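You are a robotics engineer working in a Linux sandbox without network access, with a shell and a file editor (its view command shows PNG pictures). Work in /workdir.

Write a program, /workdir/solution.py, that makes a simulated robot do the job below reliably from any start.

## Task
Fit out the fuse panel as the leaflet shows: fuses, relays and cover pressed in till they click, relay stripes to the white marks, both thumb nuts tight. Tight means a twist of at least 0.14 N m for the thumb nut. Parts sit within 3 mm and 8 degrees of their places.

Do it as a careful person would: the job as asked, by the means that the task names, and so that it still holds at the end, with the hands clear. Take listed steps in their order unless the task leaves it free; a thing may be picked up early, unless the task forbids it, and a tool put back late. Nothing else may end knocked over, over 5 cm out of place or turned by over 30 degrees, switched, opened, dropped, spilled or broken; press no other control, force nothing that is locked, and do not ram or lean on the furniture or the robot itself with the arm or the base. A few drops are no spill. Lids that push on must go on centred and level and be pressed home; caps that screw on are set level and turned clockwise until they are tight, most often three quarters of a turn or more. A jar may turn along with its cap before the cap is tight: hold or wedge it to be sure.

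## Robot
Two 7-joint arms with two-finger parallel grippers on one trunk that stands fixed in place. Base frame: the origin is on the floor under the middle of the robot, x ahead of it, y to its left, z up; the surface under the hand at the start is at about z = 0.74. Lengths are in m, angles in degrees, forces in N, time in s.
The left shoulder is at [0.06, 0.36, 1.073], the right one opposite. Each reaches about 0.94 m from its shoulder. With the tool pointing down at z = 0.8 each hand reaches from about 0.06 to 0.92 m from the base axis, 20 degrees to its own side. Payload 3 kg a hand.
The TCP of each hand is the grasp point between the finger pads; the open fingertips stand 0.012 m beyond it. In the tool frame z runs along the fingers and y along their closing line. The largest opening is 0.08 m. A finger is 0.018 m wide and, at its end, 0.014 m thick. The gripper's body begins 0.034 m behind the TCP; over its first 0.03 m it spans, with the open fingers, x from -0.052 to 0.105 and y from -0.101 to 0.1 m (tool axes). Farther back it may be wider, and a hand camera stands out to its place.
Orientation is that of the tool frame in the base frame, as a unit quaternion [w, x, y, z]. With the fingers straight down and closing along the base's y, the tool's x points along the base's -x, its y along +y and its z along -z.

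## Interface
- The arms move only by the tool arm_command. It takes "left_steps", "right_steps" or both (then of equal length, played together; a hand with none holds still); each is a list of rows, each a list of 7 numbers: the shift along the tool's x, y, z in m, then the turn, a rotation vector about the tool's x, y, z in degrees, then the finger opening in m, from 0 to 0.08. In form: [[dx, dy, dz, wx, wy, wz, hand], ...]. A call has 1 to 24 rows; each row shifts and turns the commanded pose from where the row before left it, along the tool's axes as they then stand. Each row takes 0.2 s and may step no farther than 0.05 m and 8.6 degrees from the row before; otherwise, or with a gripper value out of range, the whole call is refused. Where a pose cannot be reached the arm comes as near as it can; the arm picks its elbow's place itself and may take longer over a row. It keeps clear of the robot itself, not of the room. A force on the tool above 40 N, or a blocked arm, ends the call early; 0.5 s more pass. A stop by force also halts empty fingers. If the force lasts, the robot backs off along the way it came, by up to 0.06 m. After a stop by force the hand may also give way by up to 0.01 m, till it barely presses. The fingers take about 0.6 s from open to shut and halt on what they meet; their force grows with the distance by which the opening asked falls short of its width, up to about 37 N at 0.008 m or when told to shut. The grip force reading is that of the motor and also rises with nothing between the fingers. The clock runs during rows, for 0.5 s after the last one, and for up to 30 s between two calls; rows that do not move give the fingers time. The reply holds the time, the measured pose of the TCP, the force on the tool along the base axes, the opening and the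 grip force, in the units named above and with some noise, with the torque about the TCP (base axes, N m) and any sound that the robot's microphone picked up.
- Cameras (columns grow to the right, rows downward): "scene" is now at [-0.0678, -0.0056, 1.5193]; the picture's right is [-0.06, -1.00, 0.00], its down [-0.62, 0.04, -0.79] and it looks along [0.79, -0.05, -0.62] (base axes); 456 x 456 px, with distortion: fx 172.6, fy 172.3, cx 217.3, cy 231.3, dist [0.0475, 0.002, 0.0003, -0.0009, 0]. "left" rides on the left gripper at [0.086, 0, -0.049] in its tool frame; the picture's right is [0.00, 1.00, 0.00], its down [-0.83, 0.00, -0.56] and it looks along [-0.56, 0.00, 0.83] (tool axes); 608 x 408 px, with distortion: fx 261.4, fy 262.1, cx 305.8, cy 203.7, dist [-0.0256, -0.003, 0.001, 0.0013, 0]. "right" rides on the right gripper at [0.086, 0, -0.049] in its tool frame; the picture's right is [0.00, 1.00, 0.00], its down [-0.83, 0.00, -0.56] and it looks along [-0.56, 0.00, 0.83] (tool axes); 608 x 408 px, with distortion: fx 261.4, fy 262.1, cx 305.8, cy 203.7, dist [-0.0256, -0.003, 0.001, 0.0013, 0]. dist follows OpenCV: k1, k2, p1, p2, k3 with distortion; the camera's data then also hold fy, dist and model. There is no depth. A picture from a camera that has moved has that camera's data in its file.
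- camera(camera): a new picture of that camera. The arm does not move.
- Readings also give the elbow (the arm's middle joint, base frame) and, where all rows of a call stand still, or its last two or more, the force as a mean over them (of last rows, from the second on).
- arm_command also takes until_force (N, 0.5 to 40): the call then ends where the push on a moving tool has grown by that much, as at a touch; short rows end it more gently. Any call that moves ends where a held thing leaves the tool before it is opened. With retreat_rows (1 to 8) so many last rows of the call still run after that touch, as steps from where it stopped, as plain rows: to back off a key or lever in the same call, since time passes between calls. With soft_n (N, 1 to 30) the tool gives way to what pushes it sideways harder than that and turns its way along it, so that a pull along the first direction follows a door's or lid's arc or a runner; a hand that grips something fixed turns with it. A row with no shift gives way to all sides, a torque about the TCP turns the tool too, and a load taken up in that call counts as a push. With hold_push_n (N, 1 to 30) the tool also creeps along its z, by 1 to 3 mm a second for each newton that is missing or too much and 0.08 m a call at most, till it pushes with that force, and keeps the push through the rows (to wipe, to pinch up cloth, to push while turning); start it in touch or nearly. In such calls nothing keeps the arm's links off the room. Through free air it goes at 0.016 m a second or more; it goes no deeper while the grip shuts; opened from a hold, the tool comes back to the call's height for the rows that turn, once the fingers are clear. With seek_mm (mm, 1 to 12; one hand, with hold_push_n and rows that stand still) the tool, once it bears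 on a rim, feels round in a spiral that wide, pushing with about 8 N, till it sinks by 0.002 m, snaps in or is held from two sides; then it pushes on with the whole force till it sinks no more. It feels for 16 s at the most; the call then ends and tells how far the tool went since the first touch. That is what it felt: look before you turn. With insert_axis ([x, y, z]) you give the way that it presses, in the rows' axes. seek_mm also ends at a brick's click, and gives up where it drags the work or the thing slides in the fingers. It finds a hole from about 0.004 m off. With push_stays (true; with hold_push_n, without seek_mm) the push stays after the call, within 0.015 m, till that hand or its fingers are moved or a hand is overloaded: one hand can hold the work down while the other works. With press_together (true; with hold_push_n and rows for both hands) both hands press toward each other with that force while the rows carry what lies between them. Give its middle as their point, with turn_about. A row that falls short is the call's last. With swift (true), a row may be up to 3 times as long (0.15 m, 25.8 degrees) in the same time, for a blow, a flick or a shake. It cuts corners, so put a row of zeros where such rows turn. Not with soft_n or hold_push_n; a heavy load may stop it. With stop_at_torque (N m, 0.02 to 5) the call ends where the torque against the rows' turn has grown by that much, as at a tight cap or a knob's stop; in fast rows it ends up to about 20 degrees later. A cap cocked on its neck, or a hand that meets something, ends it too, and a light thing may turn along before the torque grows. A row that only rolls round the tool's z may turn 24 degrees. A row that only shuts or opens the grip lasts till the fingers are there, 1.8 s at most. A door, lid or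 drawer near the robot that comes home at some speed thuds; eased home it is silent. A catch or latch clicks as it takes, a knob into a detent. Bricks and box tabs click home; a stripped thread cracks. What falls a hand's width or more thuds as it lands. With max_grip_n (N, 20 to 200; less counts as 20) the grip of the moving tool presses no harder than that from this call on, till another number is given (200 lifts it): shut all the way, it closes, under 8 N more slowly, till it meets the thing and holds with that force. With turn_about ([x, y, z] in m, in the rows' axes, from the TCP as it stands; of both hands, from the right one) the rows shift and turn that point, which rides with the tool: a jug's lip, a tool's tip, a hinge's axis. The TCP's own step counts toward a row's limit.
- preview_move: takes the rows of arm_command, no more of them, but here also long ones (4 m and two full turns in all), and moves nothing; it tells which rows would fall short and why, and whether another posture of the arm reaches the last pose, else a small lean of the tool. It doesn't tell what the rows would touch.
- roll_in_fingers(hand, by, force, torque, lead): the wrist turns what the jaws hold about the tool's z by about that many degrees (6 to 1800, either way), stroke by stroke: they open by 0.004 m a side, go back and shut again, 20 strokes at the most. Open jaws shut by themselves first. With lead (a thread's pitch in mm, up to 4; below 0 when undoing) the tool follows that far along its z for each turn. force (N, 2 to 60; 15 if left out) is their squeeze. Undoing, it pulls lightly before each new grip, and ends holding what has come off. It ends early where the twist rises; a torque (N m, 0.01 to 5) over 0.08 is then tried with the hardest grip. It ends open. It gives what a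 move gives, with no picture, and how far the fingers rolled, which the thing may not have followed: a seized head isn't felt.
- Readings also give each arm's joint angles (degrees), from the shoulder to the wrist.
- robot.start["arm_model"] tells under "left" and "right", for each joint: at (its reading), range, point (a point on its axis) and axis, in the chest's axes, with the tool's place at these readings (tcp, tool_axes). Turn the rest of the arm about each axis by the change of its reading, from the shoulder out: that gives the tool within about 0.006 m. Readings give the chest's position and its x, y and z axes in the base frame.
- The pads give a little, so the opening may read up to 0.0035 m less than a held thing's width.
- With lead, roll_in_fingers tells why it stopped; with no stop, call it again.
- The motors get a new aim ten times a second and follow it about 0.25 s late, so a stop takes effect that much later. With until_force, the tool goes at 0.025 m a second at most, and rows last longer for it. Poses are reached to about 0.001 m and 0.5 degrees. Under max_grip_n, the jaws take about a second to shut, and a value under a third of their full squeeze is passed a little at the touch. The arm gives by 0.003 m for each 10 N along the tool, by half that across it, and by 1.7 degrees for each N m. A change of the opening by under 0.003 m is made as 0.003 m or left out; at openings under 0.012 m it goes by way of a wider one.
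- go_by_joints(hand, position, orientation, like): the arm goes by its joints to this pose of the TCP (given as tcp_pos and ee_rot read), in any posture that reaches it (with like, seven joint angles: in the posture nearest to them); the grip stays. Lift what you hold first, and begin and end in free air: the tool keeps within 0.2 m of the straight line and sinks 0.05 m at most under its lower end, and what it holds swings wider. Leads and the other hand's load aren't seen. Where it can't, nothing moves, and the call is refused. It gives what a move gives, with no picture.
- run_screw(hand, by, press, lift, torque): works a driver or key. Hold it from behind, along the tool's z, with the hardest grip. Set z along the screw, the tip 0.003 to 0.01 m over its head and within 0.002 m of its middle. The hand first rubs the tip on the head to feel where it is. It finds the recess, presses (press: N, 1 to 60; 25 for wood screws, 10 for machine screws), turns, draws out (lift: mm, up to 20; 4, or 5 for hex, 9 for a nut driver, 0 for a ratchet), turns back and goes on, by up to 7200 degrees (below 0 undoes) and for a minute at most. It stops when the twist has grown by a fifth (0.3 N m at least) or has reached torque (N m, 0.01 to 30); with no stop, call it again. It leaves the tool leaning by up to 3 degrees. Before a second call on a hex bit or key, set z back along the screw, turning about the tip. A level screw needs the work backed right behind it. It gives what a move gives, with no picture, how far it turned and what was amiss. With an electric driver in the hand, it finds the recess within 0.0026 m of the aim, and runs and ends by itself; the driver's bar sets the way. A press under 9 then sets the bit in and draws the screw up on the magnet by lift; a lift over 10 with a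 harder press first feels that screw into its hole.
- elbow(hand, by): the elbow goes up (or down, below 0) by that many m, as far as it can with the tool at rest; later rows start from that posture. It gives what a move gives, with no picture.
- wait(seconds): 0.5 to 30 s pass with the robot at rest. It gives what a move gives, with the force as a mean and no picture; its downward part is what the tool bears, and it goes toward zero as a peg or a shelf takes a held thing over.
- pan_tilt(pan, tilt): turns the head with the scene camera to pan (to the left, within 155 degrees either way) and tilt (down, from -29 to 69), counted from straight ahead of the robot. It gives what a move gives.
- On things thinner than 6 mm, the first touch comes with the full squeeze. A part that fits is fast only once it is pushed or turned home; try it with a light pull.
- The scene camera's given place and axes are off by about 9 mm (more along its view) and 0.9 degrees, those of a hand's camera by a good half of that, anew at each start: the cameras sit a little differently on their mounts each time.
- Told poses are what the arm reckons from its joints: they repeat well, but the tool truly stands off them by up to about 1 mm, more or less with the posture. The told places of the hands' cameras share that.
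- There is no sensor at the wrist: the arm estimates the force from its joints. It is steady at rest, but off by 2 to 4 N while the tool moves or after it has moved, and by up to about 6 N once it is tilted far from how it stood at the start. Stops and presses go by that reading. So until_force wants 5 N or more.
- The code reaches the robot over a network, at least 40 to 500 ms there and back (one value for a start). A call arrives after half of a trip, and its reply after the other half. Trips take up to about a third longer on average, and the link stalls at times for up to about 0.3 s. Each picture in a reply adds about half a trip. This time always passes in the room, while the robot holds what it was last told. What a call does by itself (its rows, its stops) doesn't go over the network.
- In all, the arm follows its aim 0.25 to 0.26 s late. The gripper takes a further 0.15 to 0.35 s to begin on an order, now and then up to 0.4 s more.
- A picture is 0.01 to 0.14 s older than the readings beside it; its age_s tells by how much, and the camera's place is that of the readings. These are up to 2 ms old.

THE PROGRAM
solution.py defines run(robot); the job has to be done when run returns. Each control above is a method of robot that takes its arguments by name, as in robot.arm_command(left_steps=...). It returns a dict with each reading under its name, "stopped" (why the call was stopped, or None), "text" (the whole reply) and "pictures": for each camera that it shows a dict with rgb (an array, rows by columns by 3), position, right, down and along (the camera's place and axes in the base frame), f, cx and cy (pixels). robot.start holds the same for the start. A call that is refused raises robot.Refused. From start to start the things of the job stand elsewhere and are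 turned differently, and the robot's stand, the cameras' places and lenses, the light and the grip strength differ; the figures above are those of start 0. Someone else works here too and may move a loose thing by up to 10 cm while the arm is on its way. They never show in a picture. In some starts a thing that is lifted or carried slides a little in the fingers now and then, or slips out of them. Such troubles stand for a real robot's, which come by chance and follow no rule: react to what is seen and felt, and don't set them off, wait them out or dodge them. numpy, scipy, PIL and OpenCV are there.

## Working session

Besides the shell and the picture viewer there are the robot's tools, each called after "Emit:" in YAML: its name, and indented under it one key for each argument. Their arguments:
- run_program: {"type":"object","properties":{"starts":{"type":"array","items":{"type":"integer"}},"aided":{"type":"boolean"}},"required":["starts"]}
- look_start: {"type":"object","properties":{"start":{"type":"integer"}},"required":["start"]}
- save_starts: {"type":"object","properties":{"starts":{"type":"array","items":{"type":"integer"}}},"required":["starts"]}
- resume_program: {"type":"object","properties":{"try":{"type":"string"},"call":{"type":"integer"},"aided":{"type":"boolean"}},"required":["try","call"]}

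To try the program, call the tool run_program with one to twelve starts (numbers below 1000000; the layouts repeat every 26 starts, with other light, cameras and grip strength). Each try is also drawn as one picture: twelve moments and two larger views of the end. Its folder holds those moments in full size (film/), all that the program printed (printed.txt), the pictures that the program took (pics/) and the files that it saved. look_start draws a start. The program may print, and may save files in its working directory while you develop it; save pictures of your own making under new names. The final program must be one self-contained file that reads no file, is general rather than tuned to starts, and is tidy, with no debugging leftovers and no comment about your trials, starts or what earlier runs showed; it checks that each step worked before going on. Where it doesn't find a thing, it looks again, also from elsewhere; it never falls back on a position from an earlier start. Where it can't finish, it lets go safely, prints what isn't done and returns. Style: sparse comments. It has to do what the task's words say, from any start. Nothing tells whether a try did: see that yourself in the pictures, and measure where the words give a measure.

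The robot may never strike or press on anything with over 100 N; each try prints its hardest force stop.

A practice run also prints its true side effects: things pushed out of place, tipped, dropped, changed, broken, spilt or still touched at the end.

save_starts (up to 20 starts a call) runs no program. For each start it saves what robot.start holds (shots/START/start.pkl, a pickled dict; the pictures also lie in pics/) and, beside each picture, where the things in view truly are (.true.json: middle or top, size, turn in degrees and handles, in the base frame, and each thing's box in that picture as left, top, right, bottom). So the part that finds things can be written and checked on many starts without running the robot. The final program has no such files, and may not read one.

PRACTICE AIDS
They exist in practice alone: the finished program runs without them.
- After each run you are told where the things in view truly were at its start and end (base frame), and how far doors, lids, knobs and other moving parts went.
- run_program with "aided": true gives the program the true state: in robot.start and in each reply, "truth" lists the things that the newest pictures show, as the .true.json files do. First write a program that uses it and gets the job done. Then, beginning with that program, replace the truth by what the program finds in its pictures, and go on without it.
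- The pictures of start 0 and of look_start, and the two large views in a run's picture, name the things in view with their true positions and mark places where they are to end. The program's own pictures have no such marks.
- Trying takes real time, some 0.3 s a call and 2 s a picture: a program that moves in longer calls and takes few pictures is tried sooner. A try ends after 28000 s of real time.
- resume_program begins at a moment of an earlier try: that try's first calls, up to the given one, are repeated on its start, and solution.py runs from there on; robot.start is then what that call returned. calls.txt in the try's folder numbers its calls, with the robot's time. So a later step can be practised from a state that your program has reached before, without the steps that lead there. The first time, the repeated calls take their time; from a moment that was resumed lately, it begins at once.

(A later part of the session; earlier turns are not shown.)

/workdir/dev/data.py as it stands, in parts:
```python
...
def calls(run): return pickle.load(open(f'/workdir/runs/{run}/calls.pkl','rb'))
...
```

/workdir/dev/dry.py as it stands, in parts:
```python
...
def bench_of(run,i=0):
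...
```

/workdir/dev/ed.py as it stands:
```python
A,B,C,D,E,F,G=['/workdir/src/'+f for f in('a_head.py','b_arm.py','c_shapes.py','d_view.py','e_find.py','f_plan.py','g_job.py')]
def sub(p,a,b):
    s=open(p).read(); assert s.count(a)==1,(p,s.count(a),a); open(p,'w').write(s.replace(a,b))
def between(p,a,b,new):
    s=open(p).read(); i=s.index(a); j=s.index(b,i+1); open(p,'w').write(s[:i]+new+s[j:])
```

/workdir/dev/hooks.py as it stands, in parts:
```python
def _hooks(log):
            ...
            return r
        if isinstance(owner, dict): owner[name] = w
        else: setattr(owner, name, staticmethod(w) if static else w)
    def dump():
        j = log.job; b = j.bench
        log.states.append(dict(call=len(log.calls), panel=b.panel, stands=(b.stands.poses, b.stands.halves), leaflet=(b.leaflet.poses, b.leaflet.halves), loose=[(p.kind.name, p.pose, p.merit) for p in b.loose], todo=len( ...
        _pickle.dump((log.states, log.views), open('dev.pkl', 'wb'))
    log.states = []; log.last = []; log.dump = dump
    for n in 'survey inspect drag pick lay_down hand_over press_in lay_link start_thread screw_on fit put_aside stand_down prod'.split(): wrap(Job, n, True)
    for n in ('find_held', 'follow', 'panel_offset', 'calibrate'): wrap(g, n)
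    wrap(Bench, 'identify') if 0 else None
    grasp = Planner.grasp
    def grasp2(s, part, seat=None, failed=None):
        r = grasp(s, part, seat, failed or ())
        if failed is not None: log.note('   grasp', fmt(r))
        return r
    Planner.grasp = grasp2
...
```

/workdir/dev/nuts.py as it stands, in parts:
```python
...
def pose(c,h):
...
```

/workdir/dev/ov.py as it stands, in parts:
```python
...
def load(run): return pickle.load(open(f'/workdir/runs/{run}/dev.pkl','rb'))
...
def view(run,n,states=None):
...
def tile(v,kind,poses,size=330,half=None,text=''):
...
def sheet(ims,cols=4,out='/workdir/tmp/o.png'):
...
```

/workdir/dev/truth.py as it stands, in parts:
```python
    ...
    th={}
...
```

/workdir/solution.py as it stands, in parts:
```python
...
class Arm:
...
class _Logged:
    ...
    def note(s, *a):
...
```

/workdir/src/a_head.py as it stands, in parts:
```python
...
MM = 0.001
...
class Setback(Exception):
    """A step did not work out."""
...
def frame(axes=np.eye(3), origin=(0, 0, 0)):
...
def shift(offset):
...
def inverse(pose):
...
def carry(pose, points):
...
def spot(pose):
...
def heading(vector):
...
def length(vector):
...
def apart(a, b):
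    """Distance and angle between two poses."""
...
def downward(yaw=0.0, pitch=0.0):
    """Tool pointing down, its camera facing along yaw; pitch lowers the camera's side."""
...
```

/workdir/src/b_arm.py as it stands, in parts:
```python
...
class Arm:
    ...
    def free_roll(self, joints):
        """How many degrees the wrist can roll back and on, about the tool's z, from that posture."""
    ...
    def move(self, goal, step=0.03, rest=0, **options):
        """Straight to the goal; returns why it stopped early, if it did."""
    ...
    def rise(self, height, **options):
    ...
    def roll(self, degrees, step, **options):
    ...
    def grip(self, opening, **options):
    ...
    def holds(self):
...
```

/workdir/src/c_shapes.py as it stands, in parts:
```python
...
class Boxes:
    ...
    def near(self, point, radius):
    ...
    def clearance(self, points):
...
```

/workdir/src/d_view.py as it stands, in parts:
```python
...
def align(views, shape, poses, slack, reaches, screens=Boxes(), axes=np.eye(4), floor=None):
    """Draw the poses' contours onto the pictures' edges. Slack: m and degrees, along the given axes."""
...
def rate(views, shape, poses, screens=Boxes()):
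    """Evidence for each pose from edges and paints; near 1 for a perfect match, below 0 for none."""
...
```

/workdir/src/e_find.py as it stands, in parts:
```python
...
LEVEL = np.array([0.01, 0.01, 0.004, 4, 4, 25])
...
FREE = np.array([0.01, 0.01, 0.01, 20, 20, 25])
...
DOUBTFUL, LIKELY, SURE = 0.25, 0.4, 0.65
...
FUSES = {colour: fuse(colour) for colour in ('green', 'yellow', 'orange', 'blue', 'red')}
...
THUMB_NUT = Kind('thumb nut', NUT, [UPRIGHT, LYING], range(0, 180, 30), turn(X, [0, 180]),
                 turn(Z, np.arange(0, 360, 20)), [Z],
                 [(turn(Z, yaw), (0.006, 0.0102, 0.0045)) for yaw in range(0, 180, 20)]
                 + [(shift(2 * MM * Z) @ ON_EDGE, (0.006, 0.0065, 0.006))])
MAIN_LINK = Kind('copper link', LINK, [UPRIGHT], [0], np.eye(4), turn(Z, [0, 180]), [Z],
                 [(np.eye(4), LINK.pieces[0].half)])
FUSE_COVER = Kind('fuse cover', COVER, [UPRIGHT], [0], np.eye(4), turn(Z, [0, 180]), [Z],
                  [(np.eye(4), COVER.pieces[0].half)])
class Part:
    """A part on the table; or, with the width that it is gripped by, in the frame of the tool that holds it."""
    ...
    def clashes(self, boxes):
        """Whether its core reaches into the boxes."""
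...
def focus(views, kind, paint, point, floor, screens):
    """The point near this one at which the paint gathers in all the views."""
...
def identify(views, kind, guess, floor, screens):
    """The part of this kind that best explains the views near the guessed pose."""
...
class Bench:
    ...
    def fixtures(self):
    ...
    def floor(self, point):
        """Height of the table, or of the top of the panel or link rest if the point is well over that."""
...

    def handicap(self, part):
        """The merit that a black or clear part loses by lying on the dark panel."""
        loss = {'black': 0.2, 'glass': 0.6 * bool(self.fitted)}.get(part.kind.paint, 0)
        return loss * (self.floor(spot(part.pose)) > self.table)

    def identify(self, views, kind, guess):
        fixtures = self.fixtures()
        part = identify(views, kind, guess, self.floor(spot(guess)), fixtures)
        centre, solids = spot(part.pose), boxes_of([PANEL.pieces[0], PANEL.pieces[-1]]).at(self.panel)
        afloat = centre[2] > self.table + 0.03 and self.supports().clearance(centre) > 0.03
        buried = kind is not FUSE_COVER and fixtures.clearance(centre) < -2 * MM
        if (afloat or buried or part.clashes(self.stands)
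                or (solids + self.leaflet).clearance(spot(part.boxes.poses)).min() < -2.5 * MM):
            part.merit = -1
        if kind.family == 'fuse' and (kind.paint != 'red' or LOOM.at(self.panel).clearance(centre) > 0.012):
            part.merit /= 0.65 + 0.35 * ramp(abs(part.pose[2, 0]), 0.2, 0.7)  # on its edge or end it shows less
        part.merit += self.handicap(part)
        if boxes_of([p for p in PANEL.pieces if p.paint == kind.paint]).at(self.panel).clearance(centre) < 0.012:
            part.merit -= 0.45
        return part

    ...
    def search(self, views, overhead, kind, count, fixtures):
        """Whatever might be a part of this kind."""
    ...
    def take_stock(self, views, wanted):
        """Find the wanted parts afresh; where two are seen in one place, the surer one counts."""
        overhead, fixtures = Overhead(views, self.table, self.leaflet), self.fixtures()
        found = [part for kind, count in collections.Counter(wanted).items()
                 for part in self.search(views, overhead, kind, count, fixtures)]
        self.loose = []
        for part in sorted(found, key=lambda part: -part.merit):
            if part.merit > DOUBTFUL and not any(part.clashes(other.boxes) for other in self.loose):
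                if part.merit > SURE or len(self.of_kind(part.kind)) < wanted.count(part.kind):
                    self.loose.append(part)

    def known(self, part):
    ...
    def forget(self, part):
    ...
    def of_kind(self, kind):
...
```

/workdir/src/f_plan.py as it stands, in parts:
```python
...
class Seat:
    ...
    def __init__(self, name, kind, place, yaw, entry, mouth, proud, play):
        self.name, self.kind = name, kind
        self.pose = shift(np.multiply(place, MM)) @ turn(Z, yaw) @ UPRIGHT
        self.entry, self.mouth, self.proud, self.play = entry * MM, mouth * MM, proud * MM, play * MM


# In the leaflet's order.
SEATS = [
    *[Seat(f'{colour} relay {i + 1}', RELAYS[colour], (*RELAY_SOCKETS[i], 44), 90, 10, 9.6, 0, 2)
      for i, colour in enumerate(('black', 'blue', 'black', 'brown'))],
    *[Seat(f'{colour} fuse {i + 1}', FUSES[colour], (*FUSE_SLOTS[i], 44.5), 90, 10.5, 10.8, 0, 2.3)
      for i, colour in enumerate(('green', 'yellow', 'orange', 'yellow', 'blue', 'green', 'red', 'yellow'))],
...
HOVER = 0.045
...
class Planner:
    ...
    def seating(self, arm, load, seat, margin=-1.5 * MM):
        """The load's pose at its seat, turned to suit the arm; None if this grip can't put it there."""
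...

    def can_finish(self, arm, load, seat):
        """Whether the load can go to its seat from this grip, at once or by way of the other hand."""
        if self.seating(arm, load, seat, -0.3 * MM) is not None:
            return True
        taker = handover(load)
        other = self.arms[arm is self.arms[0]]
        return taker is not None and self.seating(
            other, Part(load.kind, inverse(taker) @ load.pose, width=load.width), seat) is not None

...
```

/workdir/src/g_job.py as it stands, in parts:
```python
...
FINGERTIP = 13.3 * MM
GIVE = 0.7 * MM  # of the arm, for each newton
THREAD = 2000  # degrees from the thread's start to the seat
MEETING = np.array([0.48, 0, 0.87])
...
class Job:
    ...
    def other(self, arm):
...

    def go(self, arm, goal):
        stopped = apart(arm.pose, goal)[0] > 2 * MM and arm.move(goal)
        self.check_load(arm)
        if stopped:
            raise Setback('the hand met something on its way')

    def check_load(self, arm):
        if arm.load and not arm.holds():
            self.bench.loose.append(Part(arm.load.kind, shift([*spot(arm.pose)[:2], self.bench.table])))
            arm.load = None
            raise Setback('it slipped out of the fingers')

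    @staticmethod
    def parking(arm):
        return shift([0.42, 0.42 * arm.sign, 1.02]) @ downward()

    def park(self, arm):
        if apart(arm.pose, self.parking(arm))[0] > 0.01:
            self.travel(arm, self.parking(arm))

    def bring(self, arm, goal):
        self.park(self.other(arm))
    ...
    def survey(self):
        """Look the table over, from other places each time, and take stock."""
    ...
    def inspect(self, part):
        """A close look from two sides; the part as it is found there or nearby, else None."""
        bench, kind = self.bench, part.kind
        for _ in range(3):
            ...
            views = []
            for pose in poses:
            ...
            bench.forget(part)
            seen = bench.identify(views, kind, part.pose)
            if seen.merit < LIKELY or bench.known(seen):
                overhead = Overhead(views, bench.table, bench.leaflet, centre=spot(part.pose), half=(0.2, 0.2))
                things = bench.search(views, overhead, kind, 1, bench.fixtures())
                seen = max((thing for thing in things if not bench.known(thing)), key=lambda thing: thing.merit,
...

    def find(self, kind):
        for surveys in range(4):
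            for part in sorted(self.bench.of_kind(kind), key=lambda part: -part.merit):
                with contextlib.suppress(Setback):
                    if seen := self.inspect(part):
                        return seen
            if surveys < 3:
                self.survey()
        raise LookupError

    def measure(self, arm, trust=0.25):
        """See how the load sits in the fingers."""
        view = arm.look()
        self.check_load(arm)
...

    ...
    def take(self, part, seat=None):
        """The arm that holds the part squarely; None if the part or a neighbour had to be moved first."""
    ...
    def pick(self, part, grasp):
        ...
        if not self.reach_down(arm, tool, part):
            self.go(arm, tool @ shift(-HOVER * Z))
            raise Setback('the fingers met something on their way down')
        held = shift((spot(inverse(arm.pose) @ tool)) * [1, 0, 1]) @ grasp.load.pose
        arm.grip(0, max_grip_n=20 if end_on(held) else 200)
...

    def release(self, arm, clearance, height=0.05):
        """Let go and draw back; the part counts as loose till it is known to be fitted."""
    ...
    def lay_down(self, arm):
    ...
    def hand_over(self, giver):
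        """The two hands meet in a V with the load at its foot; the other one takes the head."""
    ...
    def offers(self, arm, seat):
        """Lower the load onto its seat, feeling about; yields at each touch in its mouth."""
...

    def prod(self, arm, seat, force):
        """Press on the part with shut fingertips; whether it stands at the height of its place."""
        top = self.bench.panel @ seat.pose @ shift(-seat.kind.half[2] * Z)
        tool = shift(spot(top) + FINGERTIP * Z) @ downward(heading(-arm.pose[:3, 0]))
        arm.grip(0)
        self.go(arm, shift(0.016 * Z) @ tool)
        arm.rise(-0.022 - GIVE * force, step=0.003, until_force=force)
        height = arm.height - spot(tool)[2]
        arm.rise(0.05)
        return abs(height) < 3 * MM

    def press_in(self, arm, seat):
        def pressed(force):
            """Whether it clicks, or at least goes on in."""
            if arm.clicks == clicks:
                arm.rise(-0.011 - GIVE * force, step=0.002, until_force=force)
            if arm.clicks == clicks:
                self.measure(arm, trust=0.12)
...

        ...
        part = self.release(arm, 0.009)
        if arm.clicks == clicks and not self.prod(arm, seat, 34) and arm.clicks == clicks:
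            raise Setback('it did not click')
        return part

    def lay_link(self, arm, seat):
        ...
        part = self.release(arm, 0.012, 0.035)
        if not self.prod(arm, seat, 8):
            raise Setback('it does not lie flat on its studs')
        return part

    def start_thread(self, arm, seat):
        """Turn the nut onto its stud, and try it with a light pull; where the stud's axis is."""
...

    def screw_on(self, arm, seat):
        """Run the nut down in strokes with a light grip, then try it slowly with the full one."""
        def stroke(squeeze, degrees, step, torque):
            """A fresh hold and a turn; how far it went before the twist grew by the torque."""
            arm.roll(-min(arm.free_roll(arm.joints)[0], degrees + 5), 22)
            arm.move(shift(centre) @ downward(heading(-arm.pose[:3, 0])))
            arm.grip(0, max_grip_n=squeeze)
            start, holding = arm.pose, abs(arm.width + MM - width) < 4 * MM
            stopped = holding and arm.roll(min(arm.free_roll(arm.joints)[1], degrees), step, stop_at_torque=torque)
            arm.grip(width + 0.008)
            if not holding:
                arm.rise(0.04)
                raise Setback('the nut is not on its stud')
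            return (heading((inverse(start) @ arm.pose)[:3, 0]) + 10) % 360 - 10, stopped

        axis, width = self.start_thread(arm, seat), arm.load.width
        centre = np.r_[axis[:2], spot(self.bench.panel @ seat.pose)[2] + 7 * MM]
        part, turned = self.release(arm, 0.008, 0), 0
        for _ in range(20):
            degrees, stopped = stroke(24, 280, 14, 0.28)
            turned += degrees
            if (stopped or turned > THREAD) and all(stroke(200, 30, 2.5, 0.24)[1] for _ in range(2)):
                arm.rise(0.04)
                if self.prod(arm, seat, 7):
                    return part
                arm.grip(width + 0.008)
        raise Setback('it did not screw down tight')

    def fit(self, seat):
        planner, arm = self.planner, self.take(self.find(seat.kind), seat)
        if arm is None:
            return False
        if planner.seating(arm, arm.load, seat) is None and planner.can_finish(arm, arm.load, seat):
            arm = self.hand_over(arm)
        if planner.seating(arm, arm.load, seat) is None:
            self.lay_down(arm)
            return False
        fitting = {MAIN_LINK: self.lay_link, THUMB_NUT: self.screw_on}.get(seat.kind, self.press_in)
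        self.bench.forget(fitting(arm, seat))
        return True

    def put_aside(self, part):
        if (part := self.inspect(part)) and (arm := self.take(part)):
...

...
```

```bash
cd /workdir/dev; sed -n 1008,1017p ../runs/022_start22/trace.txt | cut -c1-150; cat acc.py data.py; cat > /tmp/t.py <<'E'
from dry import *
run='022_start22'; cs=calls(run); S=load(run)[0]
ims=[]
P=frame(np.c_[[-.21,.98,0],[.98,.21,0],[0,0,-1]],[.6951,.1766,.7687])
for c0 in (735,785,852,912):
    ns=[c['n'] for c in cs[c0:c0+9] if 'n' in c][:2]
    for n in ns:
        v=view(run,n,S); ims.append(tile(v,FUSES['green'],[P],half=60,text=str(n)))
sheet(ims,4)
E
PYTHONPATH=. python3 /tmp/t.py
```

```text
[735] >> inspect <green fuse m0.60 [695.1, 176.5, 768.7] z[-0.04, 0.04, -1.0] x[-0.19, 0.98, 0.04] w0.0>
[736]   go_by_ l 0   t 1297.7 [0.6989, 0.1852, 0.8648] F [-1.4, -1.5, 0.0] Mz 0.0 w 0.0384 q [13, 34, 2, 101, -2, 45, -74] like [14, 34, 1, 101, -1, 4
[737]   arm_co l 1 0.038400000000000004  t 1298.6 [0.6984, 0.1813, 0.8664] F [0.0, 1.1, -0.3] Mz -0.03 w 0.0384 q [14, 34, 2, 101, -2, 45, -73]  
[738]   arm_co l 1 0.08  t 1300.4 [0.6984, 0.1812, 0.8662] F [-0.7, 1.8, -0.3] Mz 0.05 w 0.08 q [14, 34, 2, 101, -2, 45, -74]  
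[739]   arm_co l 1 0.08  t 1301.2 [0.6984, 0.1812, 0.8662] F [-0.7, 1.8, -0.3] Mz 0.05 w 0.08 q [14, 34, 2, 101, -2, 45, -74]  
[740]   picture 141 left
[741]   go_by_ l 0   t 1305.2 [0.6872, 0.1757, 0.8659] F [-1.3, -0.5, -0.2] Mz 0.14 w 0.08 q [16, 33, 0, 104, -1, 44, 47] like [16, 33, 1, 103, 0, 44,
[742]   arm_co l 1 0.08  t 1306.1 [0.6872, 0.1757, 0.8658] F [-1.2, -0.5, -0.2] Mz 0.12 w 0.08 q [16, 33, 0, 104, -1, 44, 47]  
[743]   picture 142 left
[743] >> survey 
"""acc.py runs... : errors of logged fits against the aided truth"""
from ov import *
def middle(kind,P):
    c=kind.shape.corners; return carry(P,(c.min(0)+c.max(0))/2)
def true_at(cs,i,name,p):
    ts=[t for t in cs[i].get('truth',[]) if t['name']==name]
    return min(ts,key=lambda t:np.linalg.norm(np.array(t['centre'])-p)) if ts else None
def records(run):
    states,views=load(run); cs=calls(run); idx={c['n']:i for i,c in enumerate(cs) if 'n' in c}
    for name,n,cp,op,kn,P,m,prior in views:
        k=KINDS[kn]; t=true_at(cs,idx[n],kn,middle(k,P))
        if t: yield dict(run=run,name=name,n=n,cam=cp,kind=k,P=P,m=m,prior=prior,t=t,side=cs[idx[n]]['args']['camera'],tool=cp@inverse(states[-1]['mounts'][cs[idx[n]]['args']['camera']][1]),call=idx[n])
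if __name__=='__main__':
  rows=collections.defaultdict(list)
  for run in sys.argv[1:]:
    last=None
    for r in records(run):
        k,P,t=r['kind'],r['P'],r['t']; e=(middle(k,P)-t['centre'])*1e3; tilt=degrees_from(-P[2,2])-t['tilt']
        if r['name']=='find_held':
            T=r['tool']; e0=(middle(k,T@r['prior'])-t['centre'])*1e3; role='give' if r['prior'][2,2]<.7 else 'take' if abs(T[2,2])<.85 else 'seat'
            rows[role,k.family].append([*T[:3,:3].T@e,tilt,*T[:3,:3].T@e0,degrees_from(-(T@r['prior'])[2,2])-t['tilt'],r['m'],r['n']])
        elif r['name']=='follow' or last is not P:
            rows[r['name'],k.family].append([*e,tilt,e@P[:3,2],0,0,0,r['m'],r['n']])
        last=P
  for key in sorted(rows):
    a=np.array(rows[key]); print(key,len(a),'mean',a.mean(0)[:9].round(1),'sd',a.std(0)[:8].round(1),'worst',a[np.argsort(-np.linalg.norm(a[:,:3]-np.median(a[:,:3],0),axis=1))[:2]][:,[0,1,2,3,9]].round(1).tolist())
import pickle,glob,sys,numpy as np,cv2,time
sys.path.insert(0,'/workdir/dev')
from truth import truth
np.set_printoptions(suppress=True,precision=2,linewidth=200)
def calls(run): return pickle.load(open(f'/workdir/runs/{run}/calls.pkl','rb'))
def start(run): return pickle.load(open(f'/workdir/runs/{run}/start.pkl','rb'))
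def pic(run,n): return pickle.load(open(f'/workdir/runs/{run}/p{n:03d}.pkl','rb'))
def alltruth(run):
    th={}
    for c in calls(run):
        for t in c.get('truth',[]): th[(t['name'],tuple(t['centre']))]=t
    return [th[k] for k in sorted(th)]
def source(*parts): return ''.join(open(f).read() for f in sorted(glob.glob('/workdir/src/*.py')) if not parts or f.split('/')[-1][0] in parts)Traceback (most recent call last):
  File "/tmp/t.py", line 1, in <module>
    from dry import *
  File "/workdir/dev/dry.py", line 2, in <module>
    from acc import *
  File "/workdir/dev/acc.py", line 2, in <module>
    from ov import *
  File "/workdir/dev/ov.py", line 2, in <module>
    from data import *
  File "/workdir/dev/data.py", line 1, in <module>
    import pickle,glob,sys,numpy as np,cv2,time
ModuleNotFoundError: No module named 'cv2'
```

View /workdir/tmp/o.png

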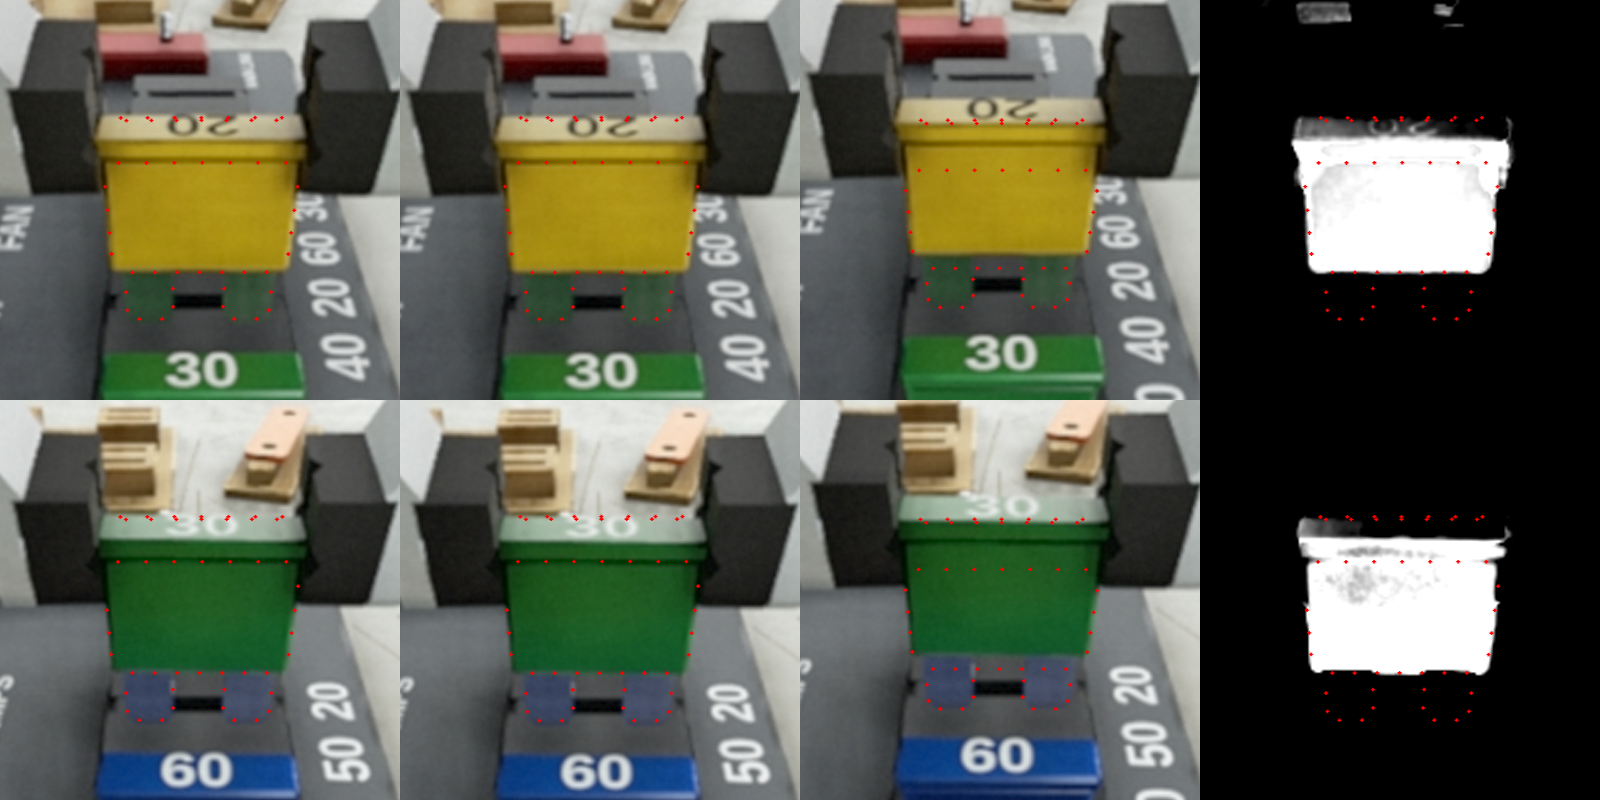

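```bash
cd /workdir/dev; echo $PYTHONPATH; cat > /workdir/dev/py <<'E'
#!/bin/sh
PYTHONPATH=/workdir/dev:$PYTHONPATH exec python3 "$@"
E
chmod +x py; ./py /tmp/t.py; nproc; free -m
```

```text
2
               total        used        free      shared  buff/cache   available
Mem:            3987         495        3229          13         539        3491
Swap:              0           0           0
```

View /workdir/tmp/o.png

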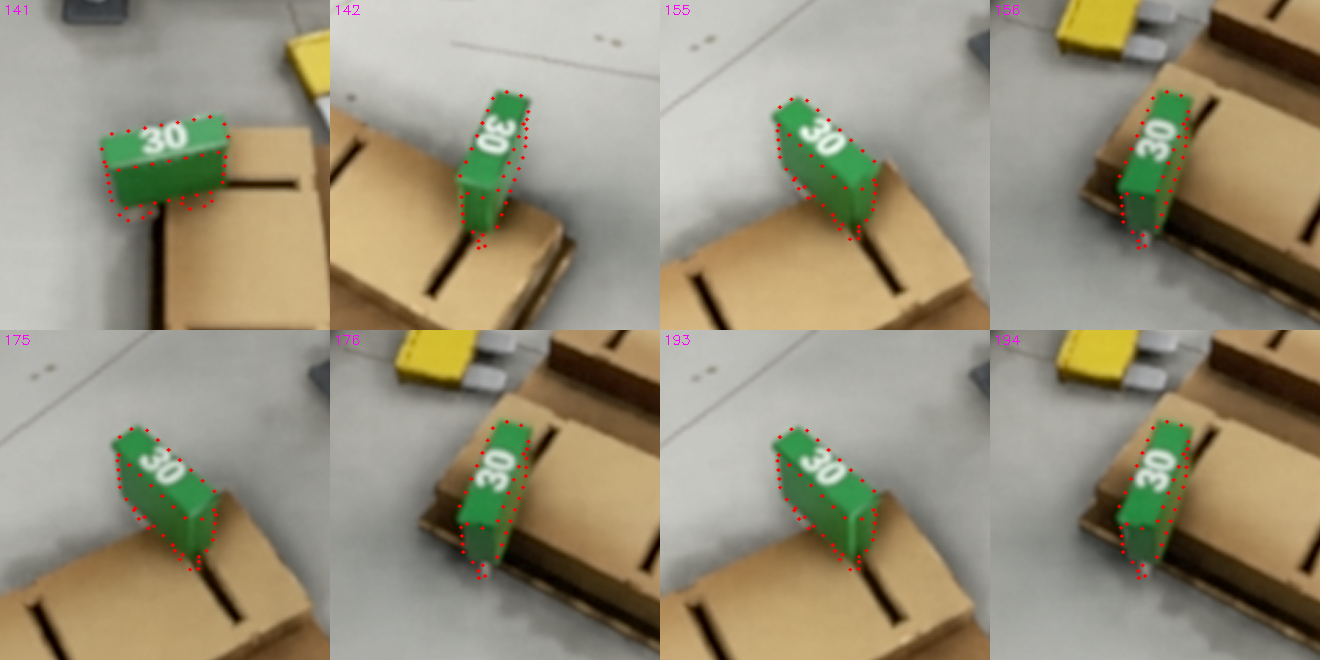

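```bash
cd /workdir/dev; cat > /tmp/t.py <<'E'
from dry import *
run='022_start22'; cs=calls(run); S=load(run)[0]
print([(i,s['call']) for i,s in enumerate(S)])
for c0 in (735,785):
    i=max(i for i,s in enumerate(S) if s['call']<=c0)
    b,pl,arms=bench_of(run,i)
    part=min(b.of_kind(FUSES['green']),key=lambda p:length(spot(p.pose)-[.695,.177,.76]))
    vs=[view(run,c['n'],S) for c in cs[c0:c0+9] if 'n' in c][:2]
    b.forget(part); k=part.kind; fx=b.fixtures(); fl=b.floor(spot(part.pose)); sc=fx.near(spot(part.pose),.12)
    print('prior rate',rate(vs,k.shape,part.pose[None],sc)/k.usual, rate(vs,k.body,part.pose[None],sc))
    p=identify(vs,k,part.pose,fl,fx); print('identify',p.merit,spot(p.pose)*1e3,p.pose[:3,2]); q=b.identify(vs,k,part.pose); print(q.merit,b.known(q))
    pp=align(vs,k.shape,part.pose,FREE,np.array([3,2,1.5,1])*MM,sc,floor=fl); print('aligned',rate(vs,k.shape,pp,sc)/k.usual,spot(pp)*1e3,pp[0,:3,2])
    pp=align(vs,k.shape,part.pose,FREE,np.array([3,2,1.5,1])*MM,sc); print('aligned nofloor',rate(vs,k.shape,pp,sc)/k.usual,spot(pp)*1e3,pp[0,:3,2])
    cen=[focus(vs,k,paint,spot(part.pose),fl,sc) for paint in {k.paint,k.shape.paints[0]}]; print(cen)
    poses=np.vstack([*shift(np.unique(cen,axis=0))[:,None]@k.rests,part.pose[None]])
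    poses=align(vs,k.body,poses,LEVEL,np.array([6,5,4])*MM,sc,floor=fl); r=rate(vs,k.body,poses,sc); print(r, spot(poses[-1])*1e3)
E
./py /tmp/t.py
```

```text
[(0, 42), (1, 114), (2, 158), (3, 236), (4, 351), (5, 378), (6, 443), (7, 489), (8, 529), (9, 569), (10, 610), (11, 652), (12, 693), (13, 735), (14, 785), (15, 852), (16, 912), (17, 920)]
prior rate [0.27] [0.27]
identify 0.25558458023646285 [694.61 176.6  768.95] [-0.08 -0.01 -1.  ]
0.39320704651763516 False
aligned [0.34] [[694.63 176.61 768.94]] [-0.08 -0.01 -1.  ]
aligned nofloor [0.34] [[694.57 176.64 769.22]] [-0.08 -0.01 -1.  ]
[array([0.7 , 0.18, 0.77])]
[-0.2  -0.27 -0.03 -0.02 -0.12 -0.06 -0.34 -0.08  0.16  0.16  0.16  0.05 -0.21 -0.08  0.03  0.38  0.37 -0.02  0.36] [694.88 176.94 769.98]
prior rate [0.2] [0.19]
identify 0.19942106066847215 [694.57 176.96 768.56] [-0.09 -0.03 -1.  ]
0.30680163179764947 False
aligned [0.27] [[694.61 176.92 768.49]] [-0.07 -0.01 -1.  ]
aligned nofloor [0.27] [[694.54 176.99 768.81]] [-0.06 -0.01 -1.  ]
[array([0.7 , 0.17, 0.77])]
[-0.33 -0.28 -0.18 -0.2  -0.33 -0.2  -0.08 -0.23 -0.21  0.06  0.12  0.04 -0.16 -0.33 -0.21  0.15  0.06  0.05  0.25] [695.   176.32 769.16]
```

```bash
cd /workdir/dev; cat nuts.py; ./py nuts.py 022_start13 022_start12 022_start2 022_start19 022_start1 2>&1 | cut -c1-420
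```

```text
"""nuts.py runs: strokes of each nut (g=grip, angle, * = torque stop, Mz change), prod height, true z"""
from ov import *
import glob,os
def pose(c,h):
    w,x,y,z=c[h+'_ee_rot']; return frame(Rotation.from_quat([x,y,z,w]).as_matrix(),c[h+'_tcp_pos'])
for run in sys.argv[1:]:
    run=os.path.basename(run); cs=calls(run); panel=load(run)[0][-1]['panel']; row=[]; tot=0; g=0
    for i,c in enumerate(cs):
        a=c['args']; h='left' if 'left_steps' in a else 'right'
        if 'max_grip_n' in a: g=a['max_grip_n']
        if 'stop_at_torque' in a:
            p=cs[i-1]; d=(heading((inverse(pose(p,h))@pose(c,h))[:3,0])+10)%360-10; tot+=d
            if c['stopped'] or g>100 or tot>1500: row.append(f"{'F' if g>100 else ''}{d:.0f}{'*' if c['stopped'] else ''}({c[h+'_moment'][2]-p[h+'_moment'][2]:+.2f})".replace('0.','.'))
            else: row.append('-')
        if a.get('until_force')==7 and row and c[h+'_grip_width']<.002:
            print(run[1:3]+'/'+run[9:],f"{tot:.0f} h{(c[h+'_tcp_pos'][2]-panel[2,3]-.045-FINGERTIP)*1e3:.1f}",' '.join(row)[-150:]); row=[]; tot=0
22/13 1941 h-0.9 - - - - - 252(-.04) 250(+.01) 162*(+.00) F1*(-.18) F25*(-.44)
22/13 1069 h1.7 - - 98*(+.10) F30(-.14) 29*(+.03) F30(-.13) 125*(+.21) F13*(-.08) F30(+.00) 191*(+.17) F8*(+.21) F9*(+.16)
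22/12 2008 h-0.8 - - - - - 254(+.05) 253(+.15) 159*(-.04) F0*(+.17) F29(+.24) 3*(-.06) F20*(+.09) F20*(+.01)
22/12 1927 h-0.6 - - - - - 258(+.10) 257(-.07) 121*(+.07) F2*(+.14) F2*(+.00)
22/2 1918 h-0.8 - - - - - 251(+.14) 250(-.28) 163*(-.05) F2*(-.14) F1*(-.09)
22/2 1975 h-0.8 - - - - - 254(-.08) 253(+.11) 175*(+.10) F0*(-.13) F25*(-.40)
22/19 1963 h-0.6 - - - - - 250(+.27) 251(+.16) 206*(+.22) F2*(+.03) F1*(-.26)
22/19 1963 h-0.8 - - - - - 254(-.08) 253(+.08) 186*(-.17) F0*(-.02) F2*(-.07)
22/1 2055 h-0.9 - - - - - 254(-.10) 254*(+.07) F30(-.30) 36*(+.12) F30(-.15) 154*(+.13) F1*(-.02) F19*(+.01)
22/1 2387 h-1.2 - - - - - 260(+.14) 260(-.10) 261(-.07) F2*(-.12) F30(-.25) 261(+.25) F7*(-.04) F4*(+.29)
```

```bash
cd /workdir/dev; cp -r ../src ../src_022; cat > /tmp/e.py <<'E'
from ed import *
sub(G,"THREAD = 2000  # degrees from the thread's start to the seat","THREAD = 2200  # degrees that run a nut down its stud, with some to spare")
between(G,"    def go(self, arm, goal):","    @staticmethod\n    def parking",'''    def go(self, arm, goal):
        """Straight through free air; slowly and by feel if that is downward."""
        wary = {'until_force': 15} if spot(goal)[2] < arm.height - 5 * MM else {}
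        stopped = apart(arm.pose, goal)[0] > 2 * MM and arm.move(goal, **wary)
        self.check_load(arm)
        if stopped:
            raise Setback('the hand met something on its way')

    def check_load(self, arm):
        if arm.load and not arm.holds():
            guess = arm.pose @ arm.load.pose
            guess[2, 3] = self.bench.floor(spot(guess)) + 0.028
            self.bench.loose.append(Part(arm.load.kind, guess))
            arm.load = None
            raise Setback('it slipped out of the fingers')

''')
sub(G,"""            seen = bench.identify(views, kind, part.pose)
""","""            seen = bench.identify(views, kind, part.pose)
            if part.merit >= LIKELY and apart(seen.pose, part.pose)[0] < 4 * MM:
                seen.merit += 0.2  # it bears out what was known
""")
between(G,"    def find(self, kind):","    def measure(",'''    def find(self, kind):
        """A part of the kind, first any that is on the panel or has got away; looks round if one is missing."""
        bench, needed = self.bench, sum(seat.kind is kind for seat in self.todo)
        for surveys in range(4):
            for part in sorted(bench.of_kind(kind), key=lambda p: (not bench.raised(p), p.merit > 0, -p.merit)):
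                with contextlib.suppress(Setback):
                    if (surveys or len(bench.of_kind(kind)) >= needed) and (seen := self.inspect(part)):
                        return seen
            if surveys < 3:
                self.survey()
        raise LookupError

''')
sub(G,"""            self.go(arm, tool @ shift(-HOVER * Z))
            raise Setback('the jaws missed it')""","""            self.go(arm, tool @ shift(-HOVER * Z))
            part.merit = 0
            raise Setback('the jaws missed it')""")
between(G,"    def prod(self","    def press_in",'''    def prod(self, arm, seat, force):
        """Press on the part with shut fingertips; how far it stands off the height of its place."""
        top = self.bench.panel @ seat.pose @ shift(-seat.kind.half[2] * Z)
        tool = shift(spot(top) + FINGERTIP * Z) @ downward(heading(-arm.pose[:3, 0]))
        arm.grip(0)
        self.go(arm, shift(0.016 * Z) @ tool)
        arm.rise(-0.022 - GIVE * force, step=0.003, until_force=force)
        height = arm.height - spot(tool)[2]
        arm.rise(0.05)
        return height

    def press_home(self, arm, seat):
        clicks = arm.clicks
        if abs(self.prod(arm, seat, 8 if seat.kind is MAIN_LINK else 34)) > 3 * MM and arm.clicks == clicks:
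            raise Setback('it did not go home')

''')
sub(G,"""        if arm.clicks == clicks and not self.prod(arm, seat, 34) and arm.clicks == clicks:
            raise Setback('it did not click')
""","""        if arm.clicks == clicks:
            self.press_home(arm, seat)
""")
sub(G,"""        if not self.prod(arm, seat, 8):
            raise Setback('it does not lie flat on its studs')
""","""        self.press_home(arm, seat)
""")
between(G,"    def start_thread(","    def put_aside",'''    def screw_on(self, arm, seat):
        """Turn the nut onto its stud till it stands a light pull, then run it down."""
        for _ in self.offers(arm, seat):
            centre = spot(arm.load.pose)
            axis = carry(arm.pose, centre)
            arm.roll(min(arm.free_roll(arm.joints)[1], 270), 12, hold_push_n=5, turn_about=[*centre[:2], 0])
            self.check_load(arm)
            start = arm.height
            arm.rise(0.009, step=0.002, until_force=7)
            if arm.height - start < 5 * MM:
                part = self.release(arm, 0.008, 0)
                self.screw_down(arm, seat, axis)
                return part

    def screw_down(self, arm, seat, axis):
        """Strokes with a light grip, which slips on a seated nut; then slow ones with the full grip, by torque."""
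        def stroke(squeeze, degrees, step, **options):
            """A fresh hold and a turn; how far it went, and whether it was stopped."""
            arm.roll(-min(arm.free_roll(arm.joints)[0], degrees + 5), 22)
            arm.move(shift(centre) @ downward(heading(-arm.pose[:3, 0])))
            arm.grip(0, max_grip_n=squeeze)
            start, holding = arm.pose, abs(arm.width - width) < 4 * MM
            stopped = holding and arm.roll(min(arm.free_roll(arm.joints)[1], degrees), step, **options)
            arm.grip(width + 0.009)
            if not holding:
                arm.rise(0.04)
                raise Setback('the nut is not on its stud')
            return (heading((inverse(start) @ arm.pose)[:3, 0]) + 10) % 360 - 10, stopped

        centre = np.r_[axis[:2], spot(self.bench.panel @ seat.pose)[2] + 7 * MM]
        width, turned = 2 * THUMB_NUT.half[1] - MM, 0
        for _ in range(20):
            turned += stroke(24, 280, 14)[0]
            if turned > THREAD and all(stroke(200, 30, 2.5, stop_at_torque=0.24)[1] for _ in range(2)):
                arm.rise(0.04)
                if -3 * MM < self.prod(arm, seat, 7) < 1.2 * MM:
                    return
                arm.grip(width + 0.009)
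        raise Setback('it did not screw down tight')

    def finish(self, seat):
        """Press or screw home a part that already stands on its seat."""
        arm, tool = self.planner.stance(seat)
        self.bring(arm, shift(HOVER * Z) @ tool)
        if seat.kind is not THUMB_NUT:
            return self.press_home(arm, seat)
        self.prod(arm, seat, 7)
        arm.grip(2 * THUMB_NUT.half[1] + 0.008)
        self.screw_down(arm, seat, spot(tool))

    def fit(self, seat):
        planner, part = self.planner, self.find(seat.kind)
        if seat.bears(inverse(self.bench.panel) @ part.pose):
            with contextlib.suppress(Setback):
                self.finish(seat)
                self.bench.forget(part)
                return True
        arm = self.take(part, seat)
        if arm is None:
            return False
        if planner.seating(arm, arm.load, seat) is None and planner.can_finish(arm, arm.load, seat):
            arm = self.hand_over(arm)
        if planner.seating(arm, arm.load, seat) is None:
            self.lay_down(arm)
            return False
        fitting = {MAIN_LINK: self.lay_link, THUMB_NUT: self.screw_on}.get(seat.kind, self.press_in)
        self.bench.forget(fitting(arm, seat))
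        return True

''')
sub(F,"""        self.entry, self.mouth, self.proud, self.play = entry * MM, mouth * MM, proud * MM, play * MM
""","""        self.entry, self.mouth, self.proud, self.play = entry * MM, mouth * MM, proud * MM, play * MM

    def bears(self, pose):
        \"\"\"Whether a part at this pose in the panel's frame stands in the seat or in its mouth.\"\"\"
        x, y, z = spot(pose) - spot(self.pose)
        angle = apart(pose, self.pose @ self.kind.alike)[1].min()
        return np.hypot(x, y) < 3.5 * MM and -4 * MM < z < self.mouth + 3 * MM and angle < 15
""")
sub(F,"""    def can_finish(self""",'''    def stance(self, seat):
        """An arm and the pose in which it would hold a part in the seat."""
        kind, place = seat.kind, self.bench.panel @ seat.pose
        load = Part(kind, shift([kind.off_centre, 0, kind.half[2] + 3 * MM]), width=2 * kind.half[1])
        for arm in sorted(self.arms, key=lambda arm: -arm.sign * spot(place)[1]):
            if (seating := self.seating(arm, load, seat, -np.inf)) is not None:
                return arm, seating @ inverse(load.pose)
        raise Setback('it is out of reach')

    def can_finish(self''')
sub(E,"""    def handicap(self, part):
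        \"\"\"The merit that a black or clear part loses by lying on the dark panel.\"\"\"
        loss = {'black': 0.2, 'glass': 0.6 * bool(self.fitted)}.get(part.kind.paint, 0)
        return loss * (self.floor(spot(part.pose)) > self.table)
""","""    def raised(self, part):
        return self.floor(spot(part.pose)) > self.table

    def handicap(self, part):
        \"\"\"The merit that a black or clear part loses by lying on the dark panel.\"\"\"
        return self.raised(part) * {'black': 0.2, 'glass': 0.6 * bool(self.fitted)}.get(part.kind.paint, 0)
""")
sub(E,"""        buried = kind is not FUSE_COVER and fixtures.clearance(centre) < -2 * MM
""","""        buried = kind is not FUSE_COVER and (fixtures.clearance(centre) < -2 * MM
                                             or any(part.clashes(other.boxes) for other in self.fitted))
""")
sub(E,"""                 for part in self.search(views, overhead, kind, count, fixtures)]
""","""                 for part in self.search(views, overhead, kind, count, fixtures)]
        found += [Part(part.kind, part.pose, min(part.merit, LIKELY)) for part in self.loose]
""")
E
./py /tmp/e.py; sed -i 's/ start_thread screw_on fit/ screw_down screw_on finish fit/' hooks.py; cat build.sh; grep -n "release(arm, 0.008" ../src/g_job.py
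```

```text
cd /workdir; (cat src/*.py; echo "_SUBSET = ${1:-range(16)}"; cat dev/hooks.py dev/log.py) > solution.py; python3 -m pyflakes solution.py 2>/dev/null | head; python3 -c "import solution"
363:                part = self.release(arm, 0.008, 0)
```

```bash
cd /workdir/dev; cat > drop.py <<'E'

_settle = Arm.settle; _dropped = set()
def _settle2(s, goal, **o):
    seat = _LOG.job.todo[0]
    if seat.name in _dropped: return _settle(s, goal, **o)
    _dropped.add(seat.name); mode = (len(_dropped) + int(_LOG.start['left_tcp_pos'][0] * 1e4)) % 3
    if mode: s.move(shift((0.004, 0.006, 0.0)[mode] * Z) @ goal, step=0.006)
    _LOG.note('!! FORCED DROP', mode)
    s.grip(s.load.width + 0.008); s.rise(0.03); s.grip(0)
    return True
Arm.settle = _settle2
E
cd ..; sh dev/build.sh "[0,1,2,4,5,6,7,12,13,14,15]"; cat dev/drop.py >> solution.py; python3 -c "import solution"
```

```text
(no output)
```

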